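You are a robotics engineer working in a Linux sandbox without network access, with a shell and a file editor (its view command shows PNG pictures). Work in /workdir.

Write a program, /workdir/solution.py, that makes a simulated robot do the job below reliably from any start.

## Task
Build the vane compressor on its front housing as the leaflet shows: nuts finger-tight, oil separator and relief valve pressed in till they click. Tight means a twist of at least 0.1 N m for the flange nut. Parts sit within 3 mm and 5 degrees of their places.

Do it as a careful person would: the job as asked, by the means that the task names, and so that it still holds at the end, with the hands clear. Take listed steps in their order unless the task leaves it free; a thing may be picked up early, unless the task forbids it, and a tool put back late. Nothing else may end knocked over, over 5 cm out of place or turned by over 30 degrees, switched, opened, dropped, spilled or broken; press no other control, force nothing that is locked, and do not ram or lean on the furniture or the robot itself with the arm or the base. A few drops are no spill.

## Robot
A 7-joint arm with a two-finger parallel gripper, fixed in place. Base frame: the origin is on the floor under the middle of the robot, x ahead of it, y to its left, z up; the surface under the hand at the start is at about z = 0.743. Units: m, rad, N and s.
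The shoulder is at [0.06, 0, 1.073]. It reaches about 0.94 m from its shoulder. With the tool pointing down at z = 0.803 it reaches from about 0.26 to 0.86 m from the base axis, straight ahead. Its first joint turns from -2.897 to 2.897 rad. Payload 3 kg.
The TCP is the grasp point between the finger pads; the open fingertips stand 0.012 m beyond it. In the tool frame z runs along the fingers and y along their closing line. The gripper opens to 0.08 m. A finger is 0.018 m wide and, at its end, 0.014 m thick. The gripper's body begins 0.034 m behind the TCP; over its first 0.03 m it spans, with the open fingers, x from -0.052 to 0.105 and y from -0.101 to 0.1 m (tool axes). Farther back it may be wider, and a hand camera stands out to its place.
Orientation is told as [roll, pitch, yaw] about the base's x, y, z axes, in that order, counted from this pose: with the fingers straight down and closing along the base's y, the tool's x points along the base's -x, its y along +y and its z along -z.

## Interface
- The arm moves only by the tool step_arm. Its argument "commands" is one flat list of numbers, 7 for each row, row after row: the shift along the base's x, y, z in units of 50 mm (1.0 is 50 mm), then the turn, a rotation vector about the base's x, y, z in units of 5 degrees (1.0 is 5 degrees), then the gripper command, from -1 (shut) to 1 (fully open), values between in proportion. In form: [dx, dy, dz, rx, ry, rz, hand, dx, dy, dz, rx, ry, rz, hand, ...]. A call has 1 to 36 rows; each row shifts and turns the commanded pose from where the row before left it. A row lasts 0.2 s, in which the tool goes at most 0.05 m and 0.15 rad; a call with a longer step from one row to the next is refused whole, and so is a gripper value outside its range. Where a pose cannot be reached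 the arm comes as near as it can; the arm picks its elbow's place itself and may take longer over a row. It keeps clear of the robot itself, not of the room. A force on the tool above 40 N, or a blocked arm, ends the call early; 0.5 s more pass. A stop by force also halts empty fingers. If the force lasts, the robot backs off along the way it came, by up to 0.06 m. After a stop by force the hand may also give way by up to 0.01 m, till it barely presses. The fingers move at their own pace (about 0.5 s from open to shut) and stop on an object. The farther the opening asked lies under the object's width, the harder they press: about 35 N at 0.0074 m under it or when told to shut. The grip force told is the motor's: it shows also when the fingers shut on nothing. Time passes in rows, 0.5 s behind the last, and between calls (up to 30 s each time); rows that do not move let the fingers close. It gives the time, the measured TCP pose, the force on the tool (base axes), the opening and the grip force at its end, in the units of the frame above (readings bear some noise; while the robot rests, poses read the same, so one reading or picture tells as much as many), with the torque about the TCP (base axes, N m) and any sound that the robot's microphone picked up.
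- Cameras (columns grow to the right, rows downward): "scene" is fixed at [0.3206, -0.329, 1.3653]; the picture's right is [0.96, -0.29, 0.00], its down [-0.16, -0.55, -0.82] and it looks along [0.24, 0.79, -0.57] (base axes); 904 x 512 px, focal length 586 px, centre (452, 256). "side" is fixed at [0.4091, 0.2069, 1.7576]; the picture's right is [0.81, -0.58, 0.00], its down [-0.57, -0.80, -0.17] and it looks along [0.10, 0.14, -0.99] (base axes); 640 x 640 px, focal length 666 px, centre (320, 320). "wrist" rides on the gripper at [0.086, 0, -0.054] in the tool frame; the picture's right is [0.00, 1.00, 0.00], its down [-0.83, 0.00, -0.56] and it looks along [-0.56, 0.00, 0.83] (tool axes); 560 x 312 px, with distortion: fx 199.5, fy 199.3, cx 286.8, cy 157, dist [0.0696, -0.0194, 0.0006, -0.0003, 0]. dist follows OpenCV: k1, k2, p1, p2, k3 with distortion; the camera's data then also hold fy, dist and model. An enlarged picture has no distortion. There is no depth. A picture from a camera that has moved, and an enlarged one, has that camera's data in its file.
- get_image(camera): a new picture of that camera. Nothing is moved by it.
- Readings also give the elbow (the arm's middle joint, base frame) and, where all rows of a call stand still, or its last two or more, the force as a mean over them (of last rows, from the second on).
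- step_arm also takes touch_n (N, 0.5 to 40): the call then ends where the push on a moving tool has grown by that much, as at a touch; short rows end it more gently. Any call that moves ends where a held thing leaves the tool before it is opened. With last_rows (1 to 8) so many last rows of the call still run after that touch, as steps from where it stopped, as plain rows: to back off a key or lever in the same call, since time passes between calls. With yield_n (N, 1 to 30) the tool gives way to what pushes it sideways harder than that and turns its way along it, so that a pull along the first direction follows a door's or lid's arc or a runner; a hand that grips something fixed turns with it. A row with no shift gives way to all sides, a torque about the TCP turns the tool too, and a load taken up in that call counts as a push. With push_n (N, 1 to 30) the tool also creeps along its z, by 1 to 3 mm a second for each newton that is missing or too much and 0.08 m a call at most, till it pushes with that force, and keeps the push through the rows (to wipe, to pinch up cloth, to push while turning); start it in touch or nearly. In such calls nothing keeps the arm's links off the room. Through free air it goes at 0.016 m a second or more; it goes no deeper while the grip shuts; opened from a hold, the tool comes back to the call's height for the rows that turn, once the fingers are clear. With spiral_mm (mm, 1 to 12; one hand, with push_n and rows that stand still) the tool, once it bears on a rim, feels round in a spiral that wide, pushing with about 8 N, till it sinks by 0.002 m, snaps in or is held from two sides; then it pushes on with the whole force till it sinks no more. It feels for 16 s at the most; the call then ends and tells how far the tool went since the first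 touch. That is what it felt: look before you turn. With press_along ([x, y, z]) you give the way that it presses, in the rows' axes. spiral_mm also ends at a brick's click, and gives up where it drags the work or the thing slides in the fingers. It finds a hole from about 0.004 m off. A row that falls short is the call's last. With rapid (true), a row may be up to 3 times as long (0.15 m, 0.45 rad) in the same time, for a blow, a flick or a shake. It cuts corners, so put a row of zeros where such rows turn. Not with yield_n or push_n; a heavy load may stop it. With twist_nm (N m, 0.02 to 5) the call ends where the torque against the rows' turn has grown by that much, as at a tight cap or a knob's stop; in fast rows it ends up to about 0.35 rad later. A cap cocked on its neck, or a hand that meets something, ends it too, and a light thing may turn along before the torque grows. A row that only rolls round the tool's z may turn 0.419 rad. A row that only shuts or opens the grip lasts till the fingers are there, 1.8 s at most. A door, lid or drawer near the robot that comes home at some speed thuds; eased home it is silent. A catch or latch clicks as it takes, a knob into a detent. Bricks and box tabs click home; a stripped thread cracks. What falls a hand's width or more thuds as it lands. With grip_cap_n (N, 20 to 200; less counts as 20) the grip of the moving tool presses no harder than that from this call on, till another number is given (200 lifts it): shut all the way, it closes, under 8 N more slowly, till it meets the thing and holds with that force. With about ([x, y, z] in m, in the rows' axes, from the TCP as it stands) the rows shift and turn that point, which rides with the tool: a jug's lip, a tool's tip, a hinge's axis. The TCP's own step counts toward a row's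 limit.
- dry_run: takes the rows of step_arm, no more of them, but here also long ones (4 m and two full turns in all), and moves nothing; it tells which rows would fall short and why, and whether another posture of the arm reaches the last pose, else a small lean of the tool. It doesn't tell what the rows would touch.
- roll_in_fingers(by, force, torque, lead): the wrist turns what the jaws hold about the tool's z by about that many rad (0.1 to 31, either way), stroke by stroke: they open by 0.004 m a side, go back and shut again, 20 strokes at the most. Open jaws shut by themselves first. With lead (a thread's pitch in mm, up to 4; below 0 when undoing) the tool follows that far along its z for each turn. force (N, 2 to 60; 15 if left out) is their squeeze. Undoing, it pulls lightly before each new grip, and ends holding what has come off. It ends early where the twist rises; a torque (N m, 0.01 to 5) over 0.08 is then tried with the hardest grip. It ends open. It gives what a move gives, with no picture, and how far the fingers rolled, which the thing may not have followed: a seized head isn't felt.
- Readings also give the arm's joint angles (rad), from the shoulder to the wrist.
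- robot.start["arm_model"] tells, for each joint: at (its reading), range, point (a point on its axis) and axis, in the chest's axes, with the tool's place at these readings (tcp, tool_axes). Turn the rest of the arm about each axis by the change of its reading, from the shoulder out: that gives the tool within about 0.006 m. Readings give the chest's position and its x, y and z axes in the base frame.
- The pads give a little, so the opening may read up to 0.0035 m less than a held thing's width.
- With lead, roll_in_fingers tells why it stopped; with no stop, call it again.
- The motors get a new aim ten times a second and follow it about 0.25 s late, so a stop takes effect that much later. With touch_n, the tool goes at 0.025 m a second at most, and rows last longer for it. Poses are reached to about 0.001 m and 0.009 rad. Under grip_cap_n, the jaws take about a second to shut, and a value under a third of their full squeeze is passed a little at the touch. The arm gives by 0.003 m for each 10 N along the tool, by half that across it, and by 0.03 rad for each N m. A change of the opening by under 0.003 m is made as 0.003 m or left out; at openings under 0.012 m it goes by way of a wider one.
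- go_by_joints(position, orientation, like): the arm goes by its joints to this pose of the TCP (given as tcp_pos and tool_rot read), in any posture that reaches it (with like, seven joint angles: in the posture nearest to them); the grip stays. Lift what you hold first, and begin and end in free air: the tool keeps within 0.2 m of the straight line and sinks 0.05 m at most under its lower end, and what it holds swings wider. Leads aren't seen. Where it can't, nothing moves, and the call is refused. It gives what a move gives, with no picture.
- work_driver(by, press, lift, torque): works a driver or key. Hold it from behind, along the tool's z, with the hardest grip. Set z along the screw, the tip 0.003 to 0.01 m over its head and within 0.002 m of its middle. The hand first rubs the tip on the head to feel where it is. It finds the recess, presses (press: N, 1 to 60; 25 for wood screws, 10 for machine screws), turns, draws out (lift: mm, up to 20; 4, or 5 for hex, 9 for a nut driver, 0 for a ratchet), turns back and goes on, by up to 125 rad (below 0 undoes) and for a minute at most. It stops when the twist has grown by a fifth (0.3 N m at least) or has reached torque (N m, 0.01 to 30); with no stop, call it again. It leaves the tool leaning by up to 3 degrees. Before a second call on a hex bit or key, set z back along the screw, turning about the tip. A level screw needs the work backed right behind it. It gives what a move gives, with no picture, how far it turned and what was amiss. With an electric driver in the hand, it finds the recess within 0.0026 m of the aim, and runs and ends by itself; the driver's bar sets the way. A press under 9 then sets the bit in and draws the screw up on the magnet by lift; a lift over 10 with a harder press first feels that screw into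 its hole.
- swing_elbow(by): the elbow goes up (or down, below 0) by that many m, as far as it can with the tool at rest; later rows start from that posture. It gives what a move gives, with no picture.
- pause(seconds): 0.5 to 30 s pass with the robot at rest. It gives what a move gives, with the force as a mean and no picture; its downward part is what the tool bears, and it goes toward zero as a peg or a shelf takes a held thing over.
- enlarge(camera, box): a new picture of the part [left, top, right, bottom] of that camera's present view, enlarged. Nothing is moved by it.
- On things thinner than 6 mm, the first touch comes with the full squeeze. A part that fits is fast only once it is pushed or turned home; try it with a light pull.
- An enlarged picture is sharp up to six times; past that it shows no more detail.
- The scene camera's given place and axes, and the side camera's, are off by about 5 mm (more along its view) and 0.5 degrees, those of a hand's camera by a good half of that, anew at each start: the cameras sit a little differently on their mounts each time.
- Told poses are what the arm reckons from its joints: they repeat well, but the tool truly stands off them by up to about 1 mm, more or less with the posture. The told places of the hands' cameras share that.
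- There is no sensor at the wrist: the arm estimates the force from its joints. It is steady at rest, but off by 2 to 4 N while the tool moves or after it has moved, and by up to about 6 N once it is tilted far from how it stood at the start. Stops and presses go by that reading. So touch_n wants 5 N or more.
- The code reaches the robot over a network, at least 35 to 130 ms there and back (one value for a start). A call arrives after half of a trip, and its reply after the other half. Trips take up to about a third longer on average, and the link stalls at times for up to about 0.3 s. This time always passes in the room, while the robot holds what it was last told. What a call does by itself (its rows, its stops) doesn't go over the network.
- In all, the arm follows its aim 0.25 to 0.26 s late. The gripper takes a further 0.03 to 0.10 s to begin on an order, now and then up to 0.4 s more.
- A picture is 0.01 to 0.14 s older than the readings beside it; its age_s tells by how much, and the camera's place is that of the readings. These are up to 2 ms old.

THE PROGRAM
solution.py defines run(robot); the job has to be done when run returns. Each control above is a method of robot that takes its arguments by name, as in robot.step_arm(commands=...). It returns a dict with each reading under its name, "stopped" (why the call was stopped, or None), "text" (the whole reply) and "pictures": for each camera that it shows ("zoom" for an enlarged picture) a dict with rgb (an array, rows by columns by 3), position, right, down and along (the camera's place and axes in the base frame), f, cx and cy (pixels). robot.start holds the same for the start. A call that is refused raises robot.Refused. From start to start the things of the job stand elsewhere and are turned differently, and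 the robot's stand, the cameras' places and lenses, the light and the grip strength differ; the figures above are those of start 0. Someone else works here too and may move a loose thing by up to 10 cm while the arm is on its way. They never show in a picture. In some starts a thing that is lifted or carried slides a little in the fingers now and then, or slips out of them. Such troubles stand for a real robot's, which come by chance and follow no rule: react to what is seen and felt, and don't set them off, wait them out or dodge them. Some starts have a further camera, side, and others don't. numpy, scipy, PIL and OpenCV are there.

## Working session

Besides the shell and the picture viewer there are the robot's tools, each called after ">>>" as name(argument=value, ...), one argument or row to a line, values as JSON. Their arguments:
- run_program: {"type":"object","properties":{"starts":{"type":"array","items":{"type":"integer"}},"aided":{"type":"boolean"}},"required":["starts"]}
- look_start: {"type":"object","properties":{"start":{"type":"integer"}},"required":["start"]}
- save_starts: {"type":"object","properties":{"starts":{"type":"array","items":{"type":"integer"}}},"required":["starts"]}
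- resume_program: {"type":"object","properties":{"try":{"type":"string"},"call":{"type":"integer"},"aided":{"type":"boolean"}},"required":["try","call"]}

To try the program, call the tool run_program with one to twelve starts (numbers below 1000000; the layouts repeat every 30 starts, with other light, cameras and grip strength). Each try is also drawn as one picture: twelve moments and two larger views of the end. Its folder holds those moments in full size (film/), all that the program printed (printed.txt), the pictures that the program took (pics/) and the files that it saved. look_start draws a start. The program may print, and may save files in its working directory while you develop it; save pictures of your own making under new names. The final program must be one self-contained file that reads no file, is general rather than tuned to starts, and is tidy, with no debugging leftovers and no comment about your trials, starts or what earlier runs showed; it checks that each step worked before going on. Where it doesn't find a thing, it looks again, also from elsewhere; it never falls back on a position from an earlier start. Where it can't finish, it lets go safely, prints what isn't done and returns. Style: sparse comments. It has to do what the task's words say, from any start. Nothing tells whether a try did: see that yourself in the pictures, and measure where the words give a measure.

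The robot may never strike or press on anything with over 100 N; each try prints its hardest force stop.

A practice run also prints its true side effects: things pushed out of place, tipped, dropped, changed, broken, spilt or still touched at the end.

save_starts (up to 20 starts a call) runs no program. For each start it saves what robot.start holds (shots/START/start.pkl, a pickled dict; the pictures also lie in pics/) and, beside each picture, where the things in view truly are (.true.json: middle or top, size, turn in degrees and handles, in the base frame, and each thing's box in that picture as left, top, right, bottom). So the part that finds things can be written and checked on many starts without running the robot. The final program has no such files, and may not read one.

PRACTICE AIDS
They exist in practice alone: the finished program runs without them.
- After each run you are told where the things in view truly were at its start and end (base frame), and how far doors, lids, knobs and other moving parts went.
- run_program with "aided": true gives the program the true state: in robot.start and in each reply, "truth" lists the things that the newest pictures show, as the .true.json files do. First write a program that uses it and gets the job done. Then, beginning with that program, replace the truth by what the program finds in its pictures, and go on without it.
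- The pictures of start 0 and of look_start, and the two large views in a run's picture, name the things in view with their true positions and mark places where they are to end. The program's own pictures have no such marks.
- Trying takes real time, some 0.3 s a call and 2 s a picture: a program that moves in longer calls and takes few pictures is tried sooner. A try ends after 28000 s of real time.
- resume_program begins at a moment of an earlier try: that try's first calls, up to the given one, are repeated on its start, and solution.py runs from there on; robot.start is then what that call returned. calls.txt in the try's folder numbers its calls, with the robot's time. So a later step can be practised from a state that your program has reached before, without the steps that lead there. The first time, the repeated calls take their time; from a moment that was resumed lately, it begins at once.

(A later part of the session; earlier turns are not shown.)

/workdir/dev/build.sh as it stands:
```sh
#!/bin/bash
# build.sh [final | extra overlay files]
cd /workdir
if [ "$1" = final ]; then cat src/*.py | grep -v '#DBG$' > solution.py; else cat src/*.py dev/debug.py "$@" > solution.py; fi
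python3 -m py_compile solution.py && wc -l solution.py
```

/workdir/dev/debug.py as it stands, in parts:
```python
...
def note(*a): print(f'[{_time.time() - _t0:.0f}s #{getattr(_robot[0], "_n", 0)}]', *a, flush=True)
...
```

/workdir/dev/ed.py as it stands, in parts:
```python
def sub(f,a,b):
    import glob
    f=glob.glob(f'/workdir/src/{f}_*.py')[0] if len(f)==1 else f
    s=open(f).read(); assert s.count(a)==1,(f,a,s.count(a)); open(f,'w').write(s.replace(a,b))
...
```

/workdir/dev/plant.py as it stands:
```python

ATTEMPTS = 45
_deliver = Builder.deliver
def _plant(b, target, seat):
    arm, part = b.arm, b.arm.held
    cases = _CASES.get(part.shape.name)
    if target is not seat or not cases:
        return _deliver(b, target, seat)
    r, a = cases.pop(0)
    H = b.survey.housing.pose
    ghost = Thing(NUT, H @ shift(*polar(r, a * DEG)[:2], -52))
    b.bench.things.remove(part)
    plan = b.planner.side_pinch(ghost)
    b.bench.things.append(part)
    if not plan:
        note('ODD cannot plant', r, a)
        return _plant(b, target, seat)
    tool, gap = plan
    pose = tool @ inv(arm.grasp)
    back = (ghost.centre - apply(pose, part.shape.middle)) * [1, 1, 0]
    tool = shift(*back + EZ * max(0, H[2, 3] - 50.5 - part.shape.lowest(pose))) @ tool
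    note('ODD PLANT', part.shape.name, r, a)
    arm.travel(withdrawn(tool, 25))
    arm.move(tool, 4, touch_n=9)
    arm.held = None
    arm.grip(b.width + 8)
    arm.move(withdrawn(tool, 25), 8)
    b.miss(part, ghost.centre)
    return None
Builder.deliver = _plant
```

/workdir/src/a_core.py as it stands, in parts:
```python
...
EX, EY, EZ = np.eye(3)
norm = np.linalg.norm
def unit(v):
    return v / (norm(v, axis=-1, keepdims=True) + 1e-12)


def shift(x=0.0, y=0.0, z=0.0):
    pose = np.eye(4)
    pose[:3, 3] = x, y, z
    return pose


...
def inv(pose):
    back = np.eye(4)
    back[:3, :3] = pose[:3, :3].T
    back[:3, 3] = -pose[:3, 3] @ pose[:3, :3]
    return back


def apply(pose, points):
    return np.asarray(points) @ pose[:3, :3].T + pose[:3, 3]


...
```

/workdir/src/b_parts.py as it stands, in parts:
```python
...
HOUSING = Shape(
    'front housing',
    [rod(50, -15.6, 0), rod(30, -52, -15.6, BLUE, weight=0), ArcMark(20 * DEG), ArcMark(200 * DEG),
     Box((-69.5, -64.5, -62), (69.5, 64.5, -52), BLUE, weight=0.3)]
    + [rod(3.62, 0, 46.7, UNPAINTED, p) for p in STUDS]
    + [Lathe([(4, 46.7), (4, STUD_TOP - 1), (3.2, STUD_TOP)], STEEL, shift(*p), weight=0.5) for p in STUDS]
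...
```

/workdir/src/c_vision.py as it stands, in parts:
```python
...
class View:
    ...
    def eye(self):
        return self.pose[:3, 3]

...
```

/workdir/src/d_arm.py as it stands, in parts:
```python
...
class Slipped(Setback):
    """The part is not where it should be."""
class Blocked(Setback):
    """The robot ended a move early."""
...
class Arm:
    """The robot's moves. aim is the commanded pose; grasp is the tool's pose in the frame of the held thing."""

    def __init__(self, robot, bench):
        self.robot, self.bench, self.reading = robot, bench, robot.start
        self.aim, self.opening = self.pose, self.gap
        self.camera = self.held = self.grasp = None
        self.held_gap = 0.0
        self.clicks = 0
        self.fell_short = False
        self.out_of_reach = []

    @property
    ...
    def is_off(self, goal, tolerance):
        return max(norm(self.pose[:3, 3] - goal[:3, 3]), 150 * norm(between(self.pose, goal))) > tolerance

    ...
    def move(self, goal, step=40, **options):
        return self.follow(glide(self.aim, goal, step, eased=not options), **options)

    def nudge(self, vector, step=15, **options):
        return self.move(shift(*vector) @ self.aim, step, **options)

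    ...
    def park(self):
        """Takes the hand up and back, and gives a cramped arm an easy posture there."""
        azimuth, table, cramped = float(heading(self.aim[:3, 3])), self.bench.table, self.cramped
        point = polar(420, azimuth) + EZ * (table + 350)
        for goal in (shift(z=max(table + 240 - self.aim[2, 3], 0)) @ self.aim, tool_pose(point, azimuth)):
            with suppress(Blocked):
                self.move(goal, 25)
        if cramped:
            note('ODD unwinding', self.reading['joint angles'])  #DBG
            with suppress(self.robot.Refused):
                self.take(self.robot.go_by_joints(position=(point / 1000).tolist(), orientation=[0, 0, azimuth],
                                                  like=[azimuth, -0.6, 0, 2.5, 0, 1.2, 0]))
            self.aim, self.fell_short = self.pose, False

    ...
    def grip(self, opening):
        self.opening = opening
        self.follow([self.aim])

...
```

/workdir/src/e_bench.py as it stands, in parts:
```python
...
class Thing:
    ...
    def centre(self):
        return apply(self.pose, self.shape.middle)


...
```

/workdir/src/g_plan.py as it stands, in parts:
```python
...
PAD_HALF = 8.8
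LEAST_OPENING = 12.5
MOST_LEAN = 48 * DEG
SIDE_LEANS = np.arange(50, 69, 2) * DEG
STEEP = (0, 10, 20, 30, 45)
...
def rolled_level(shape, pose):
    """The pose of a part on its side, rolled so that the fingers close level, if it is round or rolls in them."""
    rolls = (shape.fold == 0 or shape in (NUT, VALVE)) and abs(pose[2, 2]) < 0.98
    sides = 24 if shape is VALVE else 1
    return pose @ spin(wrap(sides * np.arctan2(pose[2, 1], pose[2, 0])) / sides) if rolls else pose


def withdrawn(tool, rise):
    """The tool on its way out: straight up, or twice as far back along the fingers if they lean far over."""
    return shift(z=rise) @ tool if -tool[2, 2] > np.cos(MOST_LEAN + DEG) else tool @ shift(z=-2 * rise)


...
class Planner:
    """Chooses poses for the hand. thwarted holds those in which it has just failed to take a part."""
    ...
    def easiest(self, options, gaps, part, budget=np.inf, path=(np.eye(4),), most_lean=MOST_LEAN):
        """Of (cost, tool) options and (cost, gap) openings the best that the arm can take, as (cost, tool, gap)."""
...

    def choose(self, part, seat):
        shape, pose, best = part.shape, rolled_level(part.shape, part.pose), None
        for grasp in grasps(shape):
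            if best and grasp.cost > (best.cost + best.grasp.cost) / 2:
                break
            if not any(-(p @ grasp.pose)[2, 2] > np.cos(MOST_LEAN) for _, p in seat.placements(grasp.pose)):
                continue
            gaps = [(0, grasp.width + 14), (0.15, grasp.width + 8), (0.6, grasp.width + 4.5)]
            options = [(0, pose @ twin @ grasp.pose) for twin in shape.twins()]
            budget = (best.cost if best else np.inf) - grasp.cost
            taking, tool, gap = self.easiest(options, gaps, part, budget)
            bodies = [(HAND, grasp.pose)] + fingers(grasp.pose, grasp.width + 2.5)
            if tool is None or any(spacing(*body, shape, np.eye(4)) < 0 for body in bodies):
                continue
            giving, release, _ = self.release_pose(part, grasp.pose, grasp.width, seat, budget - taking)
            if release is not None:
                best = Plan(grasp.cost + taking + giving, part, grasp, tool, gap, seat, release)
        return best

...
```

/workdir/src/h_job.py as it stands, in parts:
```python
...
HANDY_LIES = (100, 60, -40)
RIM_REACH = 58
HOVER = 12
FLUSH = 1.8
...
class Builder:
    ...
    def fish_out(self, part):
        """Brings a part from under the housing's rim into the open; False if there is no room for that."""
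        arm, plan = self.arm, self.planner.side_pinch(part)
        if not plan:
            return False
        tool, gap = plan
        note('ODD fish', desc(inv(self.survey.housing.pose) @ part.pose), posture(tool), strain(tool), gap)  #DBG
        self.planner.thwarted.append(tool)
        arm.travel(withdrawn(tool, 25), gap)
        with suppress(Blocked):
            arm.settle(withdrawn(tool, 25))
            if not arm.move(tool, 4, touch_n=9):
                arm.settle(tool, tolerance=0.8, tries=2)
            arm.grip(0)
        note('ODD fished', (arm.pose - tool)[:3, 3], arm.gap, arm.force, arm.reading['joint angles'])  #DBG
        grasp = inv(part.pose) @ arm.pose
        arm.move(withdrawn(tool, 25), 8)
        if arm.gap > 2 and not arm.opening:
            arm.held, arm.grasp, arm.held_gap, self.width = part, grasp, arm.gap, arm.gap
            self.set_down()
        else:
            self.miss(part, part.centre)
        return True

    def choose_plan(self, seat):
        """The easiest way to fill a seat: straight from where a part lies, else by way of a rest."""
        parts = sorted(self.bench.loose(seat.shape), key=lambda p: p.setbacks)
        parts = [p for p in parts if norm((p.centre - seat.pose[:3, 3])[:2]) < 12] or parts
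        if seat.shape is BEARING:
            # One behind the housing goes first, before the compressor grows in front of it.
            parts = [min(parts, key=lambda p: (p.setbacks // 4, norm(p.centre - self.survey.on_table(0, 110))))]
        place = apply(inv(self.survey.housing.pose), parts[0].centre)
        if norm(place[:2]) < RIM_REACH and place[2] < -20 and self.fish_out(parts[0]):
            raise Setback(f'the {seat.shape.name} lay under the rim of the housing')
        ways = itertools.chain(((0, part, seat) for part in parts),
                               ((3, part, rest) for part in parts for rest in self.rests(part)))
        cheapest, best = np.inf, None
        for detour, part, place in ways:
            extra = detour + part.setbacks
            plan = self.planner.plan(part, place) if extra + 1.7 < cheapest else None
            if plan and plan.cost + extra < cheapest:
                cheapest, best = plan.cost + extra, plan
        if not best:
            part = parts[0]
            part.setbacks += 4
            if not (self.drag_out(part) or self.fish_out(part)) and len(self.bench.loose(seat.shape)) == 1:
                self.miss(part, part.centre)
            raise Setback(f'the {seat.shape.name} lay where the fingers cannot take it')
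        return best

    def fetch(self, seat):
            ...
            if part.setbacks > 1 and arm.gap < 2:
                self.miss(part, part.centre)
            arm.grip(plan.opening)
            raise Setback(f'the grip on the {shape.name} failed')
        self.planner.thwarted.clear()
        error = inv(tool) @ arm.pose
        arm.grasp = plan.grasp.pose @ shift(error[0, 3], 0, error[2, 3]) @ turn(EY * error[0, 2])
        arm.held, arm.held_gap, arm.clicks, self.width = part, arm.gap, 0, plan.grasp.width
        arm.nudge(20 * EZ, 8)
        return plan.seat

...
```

```bash
cd /workdir/runs/050_start66; grep -v "^ *<" printed.txt | grep -E "ODD|^[A-Za-z]|plan |confirm.*\[0\.[5-9]|=====|heard|Error" | cut -c1-140 | sed 's/np.float64//g' | head -70
```

```text
[0s #1] ===== flange nut 15 926.6
[1s #1] plan 0.53 Seat True part (91.5,-74.7,-62.0) yaw 147.2 tilt 0.0 grasp (0.0,0.0,19.5) yaw 0.0 tilt 0.0 27.5 lean 0 strain 0
[10s #9] ODD PLANT flange nut 55 55
[156s #33]   confirm flange nut [0.62] (31.8,45.8,-43.4) yaw 118.0 tilt 93.5
[162s #35]   confirm flange nut [0.59] (31.8,46.0,-43.4) yaw 118.3 tilt 93.5
[165s #37] plan 3.6 Spot False part (31.8,46.0,-43.4) yaw 118.3 tilt 93.5 grasp (9.5,0.0,21.4) yaw 0.0 tilt 55.0 27.5 lean 38 strain 0
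stopped in row 5: the force on the tool passed its limit at 47 N (the readings are from after the stop); the commanded pose is now the measu
stopped in row 3: the force on the tool passed its limit at 48 N (the readings are from after the stop); the commanded pose is now the measu
stopped in row 3: the force on the tool passed its limit at 49 N (the readings are from after the stop); the commanded pose is now the measu
stopped in row 3: the force on the tool passed its limit at 48 N (the readings are from after the stop); the commanded pose is now the measu
stopped in row 3: the force on the tool passed its limit at 54 N (the readings are from after the stop); the commanded pose is now the measu
the flange nut slipped out of the fingers
[213s #63]   confirm flange nut [0.51] (49.1,39.7,-43.4) yaw -63.5 tilt 93.8
[433s #120]   confirm flange nut [0.57] (484.3,198.4,-53.2) yaw -81.9 tilt 95.3
[529s #166]   confirm flange nut [0.81] (25.6,43.0,-43.4) yaw 102.3 tilt 93.6
[534s #168]   confirm flange nut [0.68] (25.5,43.1,-43.4) yaw 102.2 tilt 93.5
[537s #169] ODD fish (25.5,43.1,-43.4) yaw 102.2 tilt 93.5 (array([ 1.03,  0.18, -0.  ]), (-0.3717971113573965), (-1.024
[546s #177] ODD fished [-0.22 -0.14  0.31] 12.4 [-4.4  2.7  1.5] [-0.284, 1.105, -0.127, 1.246, 0.939, 1.588, 0.623]
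the flange nut lay under the rim of the housing
[576s #188]   confirm flange nut [0.69] (-122.5,-198.1,-62.0) yaw 161.5 tilt 0.0
[579s #190]   confirm flange nut [0.69] (-122.5,-198.1,-62.0) yaw 163.0 tilt 0.0
[579s #190] plan 0.48 Seat True part (-122.5,-198.1,-62.0) yaw 163.0 tilt 0.0 grasp (0.0,0.0,19.5) yaw 0.0 tilt 0.0 27.5 lean 0 strain 0
[684s #233] ===== relief valve 16 1539.7
[687s #233] plan 0.41 Seat True part (248.0,-60.8,-52.0) yaw 84.0 tilt 0.0 grasp (0.0,0.0,35.5) yaw 0.0 tilt 0.0 28 lean 0 strain 0
[701s #241] ODD PLANT relief valve 60 135
[720s #248]   confirm relief valve [0.59] (-23.9,39.9,-45.1) yaw 90.6 tilt 90.0
[728s #252]   confirm relief valve [0.57] (-23.9,39.9,-45.1) yaw -90.5 tilt 90.0
[800s #253] ODD fish (-23.9,39.9,-45.1) yaw -90.5 tilt 90.0 (array([-0.95,  0.35,  0.  ]), (0.23080090487855365), (0.990
[811s #262] ODD fished [ 0.66 -0.    0.03] 14.6 [-0.1  1.9  3.1] [0.253, 1.141, -0.037, 1.159, -0.757, 1.555, -0.686]
stopped in row 7: the held thing left the tool; the commanded pose is now the measured one
[883s #264] ODD fish (-23.9,39.9,-45.1) yaw -90.5 tilt 90.0 (array([-1.05,  0.  ,  0.  ]), (0.2734905955978423), (1.2973
[889s #271] ODD fished [-0.2   0.47  0.04] 0.0 [2.1 2.8 1.3] [0.302, 0.981, -0.075, 1.497, -0.997, 1.276, -0.693]
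the relief valve lay where the fingers cannot take it
[901s #278]   confirm relief valve [0.58] (-62.1,28.0,-40.5) yaw 2.7 tilt 114.8
[906s #280]   confirm relief valve [0.57] (-62.0,27.8,-40.5) yaw 2.6 tilt 114.8
the relief valve lay where the fingers cannot take it
[934s #289]   confirm relief valve [0.57] (-66.3,27.4,-47.7) yaw 7.9 tilt 102.1
[939s #291]   confirm relief valve [0.57] (-66.2,26.4,-47.7) yaw 7.4 tilt 102.1
[941s #293] plan 6.17 Spot False part (-66.2,26.4,-47.7) yaw 7.4 tilt 102.1 grasp (-9.5,0.0,26.4) yaw 0.0 tilt 55.0 28 lean 47 strain 0.5
[971s #315]   confirm relief valve [0.63] (-111.2,-177.3,-55.0) yaw -51.3 tilt 90.0
[974s #317]   confirm relief valve [0.55] (-111.1,-177.4,-54.9) yaw 127.2 tilt 90.0
[975s #319] plan 2.79 Seat True part (-111.1,-177.4,-54.9) yaw 127.2 tilt 90.0 grasp (-9.3,0.0,27.1) yaw 0.0 tilt 45.0 28 lean 45 strain 0
the relief valve is not on its seat
[1635s #405]   confirm relief valve [0.55] (-3.1,-34.6,61.1) yaw 38.3 tilt 90.0
[1640s #408]   confirm relief valve [0.54] (-3.2,-34.7,61.0) yaw 39.2 tilt 90.0
[1644s #409] plan 5.64 Spot False part (-3.2,-34.7,61.0) yaw 39.2 tilt 90.0 grasp (-1.3,8.8,19.0) yaw 20.0 tilt 90.0 52.0 lean 10 strain 0
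[1672s #432]   confirm relief valve [0.57] (-107.1,-182.8,-54.9) yaw -88.6 tilt 90.0
[1675s #434]   confirm relief valve [0.58] (-107.2,-182.8,-54.9) yaw -88.8 tilt 90.0
[1676s #436] plan 2.76 Seat True part (-107.2,-182.8,-54.9) yaw -88.8 tilt 90.0 grasp (-9.3,0.0,27.1) yaw 0.0 tilt 45.0 28 lean 45 strain 0
the relief valve is not on its seat
[1935s #487]   confirm relief valve [0.71] (-0.4,-34.0,51.3) yaw 118.4 tilt 9.1
[1940s #489]   confirm relief valve [0.71] (-0.5,-34.4,51.3) yaw 119.5 tilt 9.1
[1943s #489] plan 0.51 Seat True part (-0.5,-34.4,51.3) yaw 119.5 tilt 9.1 grasp (0.0,0.0,35.5) yaw 0.0 tilt 0.0 28 lean 9 strain 0
[2026s #508] heard snap
[2088s #522] ===== oil separator 17 2089.8
[2088s #522] plan 0.21 Seat True part (254.0,0.9,-52.0) yaw 84.0 tilt 0.0 grasp (0.0,0.0,35.5) yaw 0.0 tilt 0.0 36 lean 0 strain 0
[2098s #530] ODD PLANT oil separator 62 30
[2126s #538]   confirm oil separator [0.56] (41.2,25.6,-41.0) yaw 111.8 tilt 90.0
[2133s #542]   confirm oil separator [0.55] (41.4,25.6,-41.0) yaw 112.0 tilt 90.0
[2135s #544] plan 2.67 Seat True part (41.4,25.6,-41.0) yaw 112.0 tilt 90.0 grasp (-5.6,0.0,43.1) yaw 0.0 tilt 45.0 36 lean 45 strain 0
[2234s #571] heard snap
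The compressor is built.
[2318s #591] ODD peak MB 550 cpu 447
```

```bash
cd /workdir/runs/050_start66; grep -n -i "passed its limit" printed.txt | cut -c1-140; awk '/#37\] plan/{f=1} f{print} /#5[6-9]\]/{if(f) exit}' printed.txt | cut -c1-200 | head -40; sed -n '38,56p' calls.txt | tr '\n' ';'; sed -n '/def follow/,/def park/p' ../../src/d_arm.py; ls pics | head -30 | tr '\n' ' '
```

```text
35:stopped in row 5: the force on the tool passed its limit at 47 N (the readings are from after the stop); the commanded pose is now the me
36:stopped in row 3: the force on the tool passed its limit at 48 N (the readings are from after the stop); the commanded pose is now the me
37:stopped in row 3: the force on the tool passed its limit at 49 N (the readings are from after the stop); the commanded pose is now the me
38:stopped in row 3: the force on the tool passed its limit at 48 N (the readings are from after the stop); the commanded pose is now the me
39:stopped in row 3: the force on the tool passed its limit at 54 N (the readings are from after the stop); the commanded pose is now the me
[165s #37] plan 3.6 Spot False part (31.8,46.0,-43.4) yaw 118.3 tilt 93.5 grasp (9.5,0.0,21.4) yaw 0.0 tilt 55.0 27.5 lean 38 strain 0
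[169s #40]   recheck 0.65 [ 0.23 -3.1  -0.01] -0.3
        < v012_recheck
[172s #44]   settled 1 [-0.67 -0.32 -0.55] [-0.39  0.17  0.79]
[173s #45]   gripped 10.6 40.7 [-13.2   1.2   6.4]
stopped in row 5: the force on the tool passed its limit at 47 N (the readings are from after the stop); the commanded pose is now the measured one
stopped in row 3: the force on the tool passed its limit at 48 N (the readings are from after the stop); the commanded pose is now the measured one
stopped in row 3: the force on the tool passed its limit at 49 N (the readings are from after the stop); the commanded pose is now the measured one
stopped in row 3: the force on the tool passed its limit at 48 N (the readings are from after the stop); the commanded pose is now the measured one
stopped in row 3: the force on the tool passed its limit at 54 N (the readings are from after the stop); the commanded pose is now the measured one
the flange nut slipped out of the fingers
[184s #59] off course [ -2.7    4.26 -10.84] [-0.01  0.01  0.  ]
38 74.0 s enlarge;39 78.2 s step_arm;40 78.3 s enlarge;41 78.4 s enlarge;42 82.5 s step_arm;43 82.6 s enlarge;44 82.8 s enlarge;45 86.9 s step_arm;46 87.0 s enlarge;47 87.1 s enlarge;48 90.0 s step_arm;49 90.1 s enlarge;50 90.2 s enlarge;51 92.9 s step_arm;52 93.0 s enlarge;53 93.1 s enlarge;54 95.8 s step_arm;55 95.9 s enlarge;56 96.0 s enlarge;    def follow(self, poses, **options):
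        """Runs one row for each pose; True if a touch ended it."""
        for k in range(0, len(poses), 36):
            start, batch = self.aim, poses[k:k + 36]
            self.take(self.robot.step_arm(commands=self.rows(start, batch), **options))
            why = self.reading['stopped'] or ''
            if not why and self.is_off(batch[-1], 20):
                why, self.fell_short = 'the arm fell short', True
            touched = 'as was asked' in why
            if touched:
                way = unit(batch[-1][:3, 3] - start[:3, 3])
                self.aim = shift(*way * (way @ (self.pose[:3, 3] - batch[-1][:3, 3]))) @ batch[-1]
            else:
                self.aim = self.pose if why else batch[-1]
            if self.held and ('left the tool' in why or self.gap < 0.4 * self.held_gap):
                raise Slipped(f'the {self.held.shape.name} slipped out of the fingers')
            if touched:
                return True
            if why:
                raise Blocked(why)
        return False

    def move(self, goal, step=40, **options):
        return self.follow(glide(self.aim, goal, step, eased=not options), **options)

    def nudge(self, vector, step=15, **options):
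        return self.move(shift(*vector) @ self.aim, step, **options)

    def travel(self, goal, opening=None):
        """Goes up, across and down to the goal; the fingers take the new opening once they are up."""
        opening = self.opening if opening is None else opening
        if self.cramped:
            self.park()
        gap = self.gap if self.held else opening
        for ascent, rest in self.bench.routes(self.aim, goal, gap, self.held, self.grasp):
            if self.can_follow(ascent + rest):
                if opening != self.opening:
                    self.follow(ascent)
                    self.opening, ascent = opening, []
                self.follow(ascent + rest)
                if self.is_off(goal, 3):
                    note('off course', (self.pose - goal)[:3, 3], between(self.pose, goal))  #DBG
                    self.aim = self.pose
                    self.move(goal, 15)
                return
        raise Setback('no free way for the arm')

    def park(self):
1009_zoom.json 1009_zoom.png 1011_zoom.json 1011_zoom.png 1013_zoom.json 1013_zoom.png 1018_zoom.json 1018_zoom.png 1027_zoom.json 1027_zoom.png 1030_zoom.json 1030_zoom.png 1038_zoom.json 1038_zoom.png 1045_zoom.json 1045_zoom.png 1051_zoom.json 1051_zoom.png 1053_zoom.json 1053_zoom.png 1056_zoom.json 1056_zoom.png 1057_zoom.json 1057_zoom.png 1058_zoom.json 1058_zoom.png 1061_zoom.json 1061_zoom.png 1063_zoom.json 1063_zoom.png 
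```

```bash
cd /workdir/runs/050_start66; sed -n '558,576p' calls.txt | tr '\n' ';'; echo; grep -v "^ *<\|^$\|suspects\|confirm" printed.txt | awk '/#253\] ODD fish/{f=1} f{print}' | cut -c1-150 | grep -v -E "drift|raised|gauge|settled|in hand|recheck" | head -110
```

```text
558 1068.2 s step_arm;559 1069.2 s step_arm;560 1070.9 s step_arm;561 1071.1 s dry_run;562 1072.2 s step_arm;563 1072.4 s dry_run;564 1073.5 s step_arm;565 1073.7 s dry_run;566 1074.8 s step_arm;567 1075.0 s dry_run;568 1076.0 s step_arm;569 1076.2 s dry_run;570 1077.3 s step_arm;571 1077.5 s dry_run;572 1079.3 s step_arm;573 1084.7 s step_arm;574 1085.9 s step_arm;575 1086.0 s enlarge;576 1104.4 s step_arm;
[800s #253] ODD fish (-23.9,39.9,-45.1) yaw -90.5 tilt 90.0 (array([-0.95,  0.35,  0.  ]), np.float64(0.23080090487855365), np.float64(0.9909295715174
[811s #262] ODD fished [ 0.66 -0.    0.03] 14.6 [-0.1  1.9  3.1] [0.253, 1.141, -0.037, 1.159, -0.757, 1.555, -0.686]
stopped in row 7: the held thing left the tool; the commanded pose is now the measured one
[883s #264] ODD fish (-23.9,39.9,-45.1) yaw -90.5 tilt 90.0 (array([-1.05,  0.  ,  0.  ]), np.float64(0.2734905955978423), np.float64(1.29730573119705
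[889s #271] ODD fished [-0.2   0.47  0.04] 0.0 [2.1 2.8 1.3] [0.302, 0.981, -0.075, 1.497, -0.997, 1.276, -0.693]
the relief valve lay where the fingers cannot take it
[913s #280] drag [-43.77 -10.45   0.  ] 80 (-79.2,81.5,-21.5) yaw -176.7 tilt 8.6 0
[923s #283]   on top [ 1.56  0.81 -2.78] [0.2 1.3 4.6]
[925s #284]   dragged [ 1.16 45.81 -5.08] [-0.8  0.7 -0.1] None
the relief valve lay where the fingers cannot take it
[941s #293] plan 6.17 Spot False part (-66.2,26.4,-47.7) yaw 7.4 tilt 102.1 grasp (-9.5,0.0,26.4) yaw 0.0 tilt 55.0 28 lean 47 strain 0.5
[947s #300]   gripped 13.2 41.5 [-0.4  2.9  2.5]
[958s #304]   grasp now 0.37(0.0,0.2,0.5)0.0deg
[962s #307]   led in -0.6 of 0.0 False [0.5 1.1 6.9] [-0.58  0.12]
[975s #319] plan 2.79 Seat True part (-111.1,-177.4,-54.9) yaw 127.2 tilt 90.0 grasp (-9.3,0.0,27.1) yaw 0.0 tilt 45.0 28 lean 45 strain 0
[982s #328]   gripped 12.8 41.4 [ 1.4  3.7 -1.2]
[994s #332]   grasp now 0.59(0.0,0.3,-2.5)0.0deg
[1035s #340]   led in 1.8 of 2.2 False [-6.6  2.   1.7] [-0.39  0.28]
[1035s #340]   press 0.0 1.1 [-6.6  2.   1.7] 12.8
[1045s #341]   press -1.1 5.0 [-9.8  3.1 12.6] 12.8
[1060s #342]   press -1.2 7.7 [-11.5   3.6  17.6] 12.6
[1074s #343]   press -1.4 8.8 [-10.8   3.6  21.4] 12.8
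[1089s #344]   press -1.4 8.9 [-8.2  2.7 20.9] 12.8
[1109s #346]   no click 2.6 0.1
[1178s #347]   felt in 2.1 0
[1178s #347]   press 0.0 0.0 [-4.7  1.2  1. ] 12.8
[1187s #348]   press -0.8 4.2 [-6.8  2.4 11.1] 12.8
[1205s #349]   press -1.0 7.2 [-7.4  2.7 18.2] 12.8
[1221s #350]   press -1.0 8.3 [-8.3  3.  21.2] 12.8
[1244s #352]   no click 2.5 1.0
[1273s #358]   led in -0.7 of 2.2 True [-3.8  1.3 -1.5] [0.01 0.39]
[1273s #358]   press 0.0 0.0 [-3.8  1.3 -1.5] 12.8
[1279s #359]   press -2.1 1.0 [-4.4  2.5  1.8] 12.8
[1284s #360]   press -2.6 2.6 [-5.6  2.7  5.1] 12.8
[1292s #361]   press -2.8 3.6 [-4.2  2.2  7.3] 12.8
[1300s #362]   eased in 1.6
[1300s #362]   press 0.0 0.5 [-0.8  1.6 -0.6] 12.8
[1306s #363]   press -0.6 4.9 [-4.6  2.4 10.3] 12.8
[1318s #364]   press -0.7 8.2 [-6.7  3.1 17.7] 12.8
[1329s #365]   press -0.8 9.4 [-7.4  3.3 20.2] 12.8
[1342s #367]   no click 1.9 0.1
[1406s #368]   felt in 1.9 0
[1406s #368]   press 0.0 0.0 [-1.8 -1.5 -0.6] 12.8
[1414s #369]   press -0.8 4.2 [-5.2 -0.8 10.8] 12.8
[1425s #370]   press -0.9 7.4 [-8.7  0.2 21.3] 12.8
[1440s #372]   no click 1.8 0.3
[1503s #384]   led in 0.1 of 2.2 False [-5.  -0.1  3.1] [-0.61  0.  ]
[1503s #384]   press 0.0 2.8 [-5.  -0.1  3.1] 12.8
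[1507s #385]   press 0.0 4.5 [-6.3  0.4  7.9] 12.8
[1511s #386]   eased in 0.2
[1559s #387]   felt in 1.5 0
[1559s #387]   press 0.0 0.0 [-4.5  1.2  1.7] 12.8
[1566s #388]   press -0.7 4.3 [-8.   2.8 12.1] 12.8
[1577s #389]   press -0.9 7.0 [-10.2   3.7  19.9] 12.8
[1587s #390]   press -0.9 7.6 [-8.2  3.  21.4] 12.8
[1603s #392]   no click 1.7 0.3
the relief valve is not on its seat
[1644s #409] plan 5.64 Spot False part (-3.2,-34.7,61.0) yaw 39.2 tilt 90.0 grasp (-1.3,8.8,19.0) yaw 20.0 tilt 90.0 52.0 lean 10 strain 0
[1653s #416]   gripped 37.0 41.4 [-1.1  1.9  0.9]
[1663s #424]   led in -0.2 of 0.0 False [-2.2  3.3  1.8] [0.28 0.72]
[1676s #436] plan 2.76 Seat True part (-107.2,-182.8,-54.9) yaw -88.8 tilt 90.0 grasp (-9.3,0.0,27.1) yaw 0.0 tilt 45.0 28 lean 45 strain 0
[1681s #444]   gripped 12.8 41.2 [0.8 1.7 1.6]
[1693s #448]   grasp now 0.60(-0.0,-0.1,-1.6)0.0deg
[1731s #455]   led in 1.8 of 2.2 False [-3.8  2.3  3.5] [0.12 0.49]
[1731s #455]   press 0.0 1.2 [-3.8  2.3  3.5] 12.8
[1744s #456]   press -0.5 5.7 [-7.   3.4 16.1] 12.8
[1759s #457]   press -0.6 7.3 [-8.2  3.9 22.1] 12.8
[1780s #459]   no click 2.1 0.4
[1837s #460]   felt in 2.0 0
[1837s #460]   press 0.0 0.0 [-1.5 -0.1 -0.2] 12.8
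[1842s #461]   press -1.3 3.7 [-1.4  0.1  8.7] 12.8
[1849s #462]   press -2.2 6.7 [-2.6  0.5 17.6] 12.8
[1860s #463]   press -2.2 8.0 [-3.4  1.  20.8] 12.8
[1873s #465]   grasp now 0.69(2.3,0.2,0.5)8.8deg
[1873s #465]   no click 3.6 9.2
the relief valve is not on its seat
[1943s #489] plan 0.51 Seat True part (-0.5,-34.4,51.3) yaw 119.5 tilt 9.1 grasp (0.0,0.0,35.5) yaw 0.0 tilt 0.0 28 lean 9 strain 0
[1952s #495]   gripped 13.0 40.9 [-2.8 -0.1  0.7]
[1985s #501]   led in 1.1 of 8.0 True [-1.8 -0.3  4.3] [-0.03 -0.1 ]
[1985s #501]   press 0.0 0.0 [-1.8 -0.3  4.3] 13.0
[1990s #502]   press -0.3 1.1 [-2.6 -0.6  6.8] 13.0
[1996s #503]   press -0.3 1.7 [-2.8 -0.6  7.3] 13.0
[2000s #504]   eased in 1.4
[2000s #504]   press 0.0 0.0 [-1.9 -0.6  5.3] 13.0
[2006s #505]   press -0.9 4.0 [-4.8 -0.4 13. ] 13.0
[2012s #506]   press -2.0 5.6 [-5.5 -0.4 15.4] 13.0
[2019s #507]   press -2.5 7.0 [-2.7  0.3 16.7] 13.0
[2026s #508] heard snap
[2026s #508]   press -6.4 4.7 [-2.   0.3 11.1] 13.0
[2034s #509]   press -6.5 7.8 [-6.8  1.7 18.7] 13.0
[2050s #515]   press 0.0 -0.5 [-2.   2.4  2. ] 0.0
[2054s #516]   press -0.4 4.1 [-6.1  3.1 13.1] 0.0
[2060s #517]   press -0.4 9.1 [-8.4  4.6 23.9] 0.0
[2068s #518]   press -0.5 11.1 [-7.4  3.7 27.9] 0.0
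[2074s #519]   press -0.5 12.1 [-8.2  3.6 30.2] 0.0
[2083s #520]   pressed to -0.0
[2088s #522] checkpoint 17 [-0.606, 0.295, 0.567, 2.147, -0.23, 0.757, -1.23]
[2088s #522] ===== oil separator 17 2089.8
[2088s #522] plan 0.21 Seat True part (254.0,0.9,-52.0) yaw 84.0 tilt 0.0 grasp (0.0,0.0,35.5) yaw 0.0 tilt 0.0 36 lean 0 strain 0
[2094s #528]   gripped 22.0 41.1 [-0.6 -0.3 -0.2]
[2098s #530] ODD PLANT oil separator 62 30
[2135s #544] plan 2.67 Seat True part (41.4,25.6,-41.0) yaw 112.0 tilt 90.0 grasp (-5.6,0.0,43.1) yaw 0.0 tilt 45.0 36 lean 45 strain 0
[2145s #552]   gripped 20.4 40.7 [-2.2  0.8 -1.5]
[2158s #556]   grasp now 0.60(9.9,-0.0,2.3)27.3deg
[2173s #565]   led in 0.6 of 8.0 True [0.2 0.5 2.8] [ 0.14 -0.29]
[2173s #565]   press 0.0 0.0 [0.2 0.5 2.8] 20.6
[2178s #566]   press 0.0 1.8 [-0.8  0.2  6.6] 20.6
[2183s #567]   press 0.0 2.8 [-1.3  0.2  8.3] 20.6
[2187s #568]   eased in 0.6
[2220s #569]   felt in 7.4 0
```

```bash
cd /workdir; printf 'def run(robot):\n    print(robot.start["t"])\n' > solution.py
```

```text
(no output)
```

>>> resume_program(
  try="050_start66",
  call=574,
)

```text
start 66: the program ran to its end; ended at 1086 s after 0 calls; force stops 6, the hardest at 134 N; side effects: none; picture: runs/051_start66/film.png
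truly, at the start (base frame, m): needle bearing middle [0.505, 0.083, 0.749], turned -80.0 degrees; needle bearing middle [0.781, -0.015, 0.749], turned -75.0 degrees; oval cylinder middle [0.511, 0.186, 0.761], turned -13.0 degrees; slotted rotor middle [0.403, -0.055, 0.793], turned 126.0 degrees; vane middle [0.526, -0.154, 0.766], turned -19.0 degrees; vane middle [0.517, -0.178, 0.766], turned -19.0 degrees; vane middle [0.509, -0.203, 0.766], turned -19.0 degrees; vane middle [0.5, -0.227, 0.766], turned -19.0 degrees; vane middle [0.492, -0.252, 0.766], turned -19.0 degrees; valve sleeve middle [0.705, -0.269, 0.761], turned 148.0 degrees; valve sleeve middle [0.617, -0.105, 0.761], turned 134.0 degrees; end plate middle [0.684, 0.106, 0.754], turned -103.0 degrees; flange nut middle [0.494, -0.033, 0.75], turned -86.0 degrees; flange nut middle [0.592, 0.08, 0.75], turned 28.0 degrees; flange nut middle [0.56, 0.005, 0.75], turned -82.0 degrees; flange nut middle [0.564, -0.106, 0.75], turned -134.0 degrees
truly, at the end (base frame, m): needle bearing middle [0.659, -0.035, 0.861], turned -79.0 degrees; oval cylinder middle [0.658, -0.034, 0.823], turned -103.0 degrees; slotted rotor middle [0.659, -0.034, 0.817], turned 115.0 degrees; valve sleeve middle [0.697, -0.043, 0.823], turned 149.0 degrees; valve sleeve middle [0.62, -0.025, 0.823], turned 162.0 degrees; end plate middle [0.658, -0.035, 0.856], turned -103.0 degrees; flange nut middle [0.696, -0.019, 0.866], turned -54.0 degrees; flange nut middle [0.64, 0.002, 0.866], turned 65.0 degrees; flange nut middle [0.685, -0.065, 0.866], turned -55.0 degrees; flange nut middle [0.693, -0.078, 0.759], turned -14.0 degrees; oil separator middle [0.6, -0.282, 0.773], turned -109.0 degrees; relief valve middle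 [0.541, -0.261, 0.77], turned -109.0 degrees; vane rack middle [0.577, -0.227, 0.763], turned -109.0 degrees; vane compressor leaflet middle [0.928, -0.029, 0.874], turned -104.0 degrees; red adaptor middle [0.577, -0.414, 0.77], turned -103.0 degrees; valve core tool middle [0.638, -0.428, 0.775], turned -103.0 degrees
1085.9
```

```bash
cd /workdir; cp dev/final_040.py solution.py; grep -n -B2 -A12 "def watch" src/f_survey.py | grep -v DBG; grep -n -A4 "def take" src/d_arm.py
```

```text
47-        return False
48-
49:    def watch(self, point, radius, skip=(), distance=150):
50-        """Pictures of a point from ever other sides, beginning where the arm is if that shows it well."""
51-        sides = []
52-        for swerve in (None, 0, 1.6, -1.6, 3.1):
53-            if swerve is not None:
54-                side = heading(self.housing.pose[:3, 1]) + swerve
55-                if any(abs(wrap(side - s)) < 0.8 for s in sides) or not self.stand_over(point, distance, swerve, skip):
56-                    continue
57-            camera = self.arm.pose @ WRIST_CAMERA
58-            ray = point - camera[:3, 3]
59-            aimed = 0.6 < norm(ray) / distance < 1.4 and unit(ray)[2] < -0.6 and unit(ray) @ camera[:3, 2] > 0.88
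60-            if swerve is not None or aimed and self.bench.in_sight(point, self.arm.pose, skip):
61-                sides.append(heading(-self.arm.pose[:3, 0]))
140:    def take(self, reading):
141-        self.reading = reading
142-        self.clicks += any(sound in str(reading.get('heard')) for sound in ('click', 'snap'))
143-        if reading.get('heard'): note('heard', reading['heard'])  #DBG
144-
```

```bash
cd /workdir/dev; cat > /tmp/e6.py <<'E'
from ed import *
sub('d',"        self.fell_short = False\n        self.out_of_reach","        self.fell_short = self.jarred = False\n        self.out_of_reach")
sub('d',"""            if not why and self.is_off(batch[-1], 20):""","""            self.jarred |= 'passed its limit' in why
            if 'passed its limit' in why: note('ODD FORCE', why[:80])  #DBG
            if not why and self.is_off(batch[-1], 20):""")
sub('d','''    def travel(self, goal, opening=None):''','''    def work_free(self):
        """Rises by feel after a hard stop. A part that holds the hand back is let go; a caught hand backs out."""
        for _ in range(4):
            if not self.jarred or not self.nudge(50 * EZ, 3, touch_n=18):
                self.jarred = False
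                return
            self.nudge(-4 * EZ, 2, touch_n=25)
            if self.held:
                self.grip(self.gap + 8)
                raise Slipped(f'the {self.held.shape.name} was caught')
            self.nudge(-20 * self.aim[:3, 2] * [1, 1, 0], 3, touch_n=10)
        raise Blocked('the hand is caught')

    def travel(self, goal, opening=None):''')
sub('d',"""        if self.cramped:
            self.park()""","""        self.work_free()
        if self.cramped:
            self.park()""")
sub('d','''an easy posture there."""
''','''an easy posture there."""
        self.work_free()
''')
sub('g',"LEAST_OPENING = 12.5\n","LEAST_OPENING = 12.5\nCLEAR_OF_RIM = 54\n")
sub('g','''    def choose(self, part, seat):
        shape, pose, best = part.shape, rolled_level(part.shape, part.pose), None
''','''    def way_clear(self, part):
        """The shift that brings a part out from under the housing's rim; zero if it can be lifted where it lies."""
        face = next(t.pose[:3, 3] for t in self.bench.things if t.shape is HOUSING)
        inmost = min((apply(part.pose, part.shape.feelers) - face) * [1, 1, 0], key=norm)
        if norm(inmost) > CLEAR_OF_RIM or part.centre[2] > face[2] - 20:
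            return np.zeros(3)
        return unit(inmost) * CLEAR_OF_RIM - inmost + 7 * EZ

    def choose(self, part, seat):
        shape, pose, best = part.shape, rolled_level(part.shape, part.pose), None
        way = self.way_clear(part)
        path = [np.eye(4), shift(*way)] if way.any() else [np.eye(4)]
''')
sub('g',"taking, tool, gap = self.easiest(options, gaps, part, budget)","taking, tool, gap = self.easiest(options, gaps, part, budget, path)")
sub('h',"RIM_REACH = 58\n","")
sub('h','''        place = apply(inv(self.survey.housing.pose), parts[0].centre)
        if norm(place[:2]) < RIM_REACH and place[2] < -20 and self.fish_out(parts[0]):''','''        if self.planner.way_clear(parts[0]).any() and self.fish_out(parts[0]):''')
sub('h','''        arm.nudge(20 * EZ, 8)
''','''        way = self.planner.way_clear(part)
        if way.any():
            arm.nudge(way, 3, touch_n=18)
            arm.jarred = True
            arm.work_free()
        else:
            arm.nudge(20 * EZ, 8)
''')
sub('h','''        arm.move(withdrawn(tool, 25), 8)
        if arm.gap > 2 and not arm.opening:
            arm.held, arm.grasp, arm.held_gap, self.width = part, grasp, arm.gap, arm.gap
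''','''        for _ in range(2):
            with suppress(Blocked):
                arm.move(withdrawn(tool, 25), 4, touch_n=18)
        arm.jarred |= arm.is_off(withdrawn(tool, 25), 10)
        if arm.gap > 2 and not arm.opening:
            arm.held, arm.grasp, arm.held_gap, self.width = part, grasp, arm.gap, arm.gap
''')
E
PYTHONPATH=. python3 /tmp/e6.py && sed -i 's/\bjarred\b/wary/g; s/Rises by feel after a hard stop\. A part that holds the hand back is let go; a caught hand backs out\./If wary, rises by feel. A part that holds the hand back is let go; a caught hand backs out./' ../src/d_arm.py ../src/h_job.py && PYTHONPATH=. python3 - <<'E'
from ed import *
sub('d','''    """The robot's moves. aim is the commanded pose; grasp is the tool's pose in the frame of the held thing."""''','''    """The robot's moves.

    aim: the commanded pose; grasp: the tool's pose in the frame of the held thing; wary: the way up may be barred.
    """''')
E
cat > /tmp/ov2.py <<'E'

_CASES = {'flange nut': [(55, 55), (55, 55), (48, 140)]}
_way, _fish = Planner.way_clear, Builder.fish_out
# first case: switch the prevention off, to exercise the reaction to a caught part
def _way_clear(p, part):
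    return np.zeros(3) if len(_CASES['flange nut']) == 2 and not _caught else _way(p, part)
_caught = []
_wf = Arm.work_free
def _work_free(a):
    if a.wary: _caught.append(1); note('ODD work_free', a.force)
    _wf(a)
Planner.way_clear, Arm.work_free = _way_clear, _work_free
E
python3 resume.py 034_start66 15 16; ./build.sh /tmp/ov.py /tmp/ov2.py dev/plant.py
```

```text
[]
2383 solution.py
```

>>> resume_program(
  try="034_start66",
  call=515,
)

```text
start 66: the program ran to its end; ended at 1703 s after 271 calls; force stops 0; side effects: none; picture: runs/052_start66/film.png
truly, at the start (base frame, m): needle bearing middle [0.505, 0.083, 0.749], turned -80.0 degrees; needle bearing middle [0.781, -0.015, 0.749], turned -75.0 degrees; oval cylinder middle [0.511, 0.186, 0.761], turned -13.0 degrees; slotted rotor middle [0.403, -0.055, 0.793], turned 126.0 degrees; vane middle [0.526, -0.154, 0.766], turned -19.0 degrees; vane middle [0.517, -0.178, 0.766], turned -19.0 degrees; vane middle [0.509, -0.203, 0.766], turned -19.0 degrees; vane middle [0.5, -0.227, 0.766], turned -19.0 degrees; vane middle [0.492, -0.252, 0.766], turned -19.0 degrees; valve sleeve middle [0.705, -0.269, 0.761], turned 148.0 degrees; valve sleeve middle [0.617, -0.105, 0.761], turned 134.0 degrees; end plate middle [0.684, 0.106, 0.754], turned -103.0 degrees; flange nut middle [0.494, -0.033, 0.75], turned -86.0 degrees; flange nut middle [0.592, 0.08, 0.75], turned 28.0 degrees; flange nut middle [0.56, 0.005, 0.75], turned -82.0 degrees; flange nut middle [0.564, -0.106, 0.75], turned -134.0 degrees
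truly, at the end (base frame, m): needle bearing middle [0.659, -0.035, 0.861], turned -79.0 degrees; oval cylinder middle [0.658, -0.034, 0.823], turned -103.0 degrees; slotted rotor middle [0.659, -0.034, 0.817], turned 115.0 degrees; end plate middle [0.658, -0.035, 0.856], turned -103.0 degrees; flange nut middle [0.696, -0.019, 0.866], turned -54.0 degrees; flange nut middle [0.64, 0.002, 0.866], turned 65.0 degrees; flange nut middle [0.685, -0.065, 0.866], turned -55.0 degrees; flange nut middle [0.685, -0.067, 0.759], turned -134.0 degrees; oil separator middle [0.6, -0.282, 0.773], turned -109.0 degrees; relief valve middle [0.541, -0.261, 0.77], turned -109.0 degrees; blue adaptor middle [0.457, -0.385, 0.77], turned -103.0 degrees; vane rack middle [0.577, -0.227, 0.763], turned -109.0 degrees; oil vial middle [0.517, -0.4, 0.776], turned -103.0 degrees; small port bung middle [0.443, -0.444, 0.765], turned -103.0 degrees; red adaptor middle [0.577, -0.414, 0.77], turned -103.0 degrees; large port bung middle [0.503, -0.458, 0.765], turned -103.0 degrees
```

```bash
cd /workdir/runs/052_start66; grep -v "^ *<" printed.txt | grep -E "ODD|^[A-Za-z]|plan |gripped|confirm.*\[0\.[5-9]|=====|heard|Error" | cut -c1-130 | sed 's/np.float64//g' | head -70
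```

```text
[0s #1] ===== flange nut 15 926.6
[1s #1] plan 0.53 Seat True part (91.5,-74.7,-62.0) yaw 147.2 tilt 0.0 grasp (0.0,0.0,19.5) yaw 0.0 tilt 0.0 27.5 lean 0 strain 0
[8s #7]   gripped 12.4 41.2 [ 0.3  0.2 -0.3]
[12s #9] ODD PLANT flange nut 55 55
[238s #53]   confirm flange nut [0.64] (31.2,41.5,-43.4) yaw 121.6 tilt 93.5
[244s #55]   confirm flange nut [0.61] (31.3,41.5,-43.4) yaw 121.7 tilt 93.5
[248s #57] plan 4.28 Spot False part (31.3,41.5,-43.4) yaw 121.7 tilt 93.5 grasp (9.5,0.0,21.4) yaw 0.0 tilt 55.0 27.5 lean 39 str
[256s #65]   gripped 0.0 31.7 [0.4 5.5 3.1]
the grip on the flange nut failed
[260s #68] plan 5.53 Spot False part (34.4,42.7,-43.4) yaw 122.0 tilt 93.5 grasp (9.5,0.0,21.4) yaw 0.0 tilt 55.0 27.5 lean 39 str
the flange nut is no longer where it was
Stopped: no flange nut is in sight
Not fitted: flange nut
[914s #272] ODD peak MB 554 cpu 378
```

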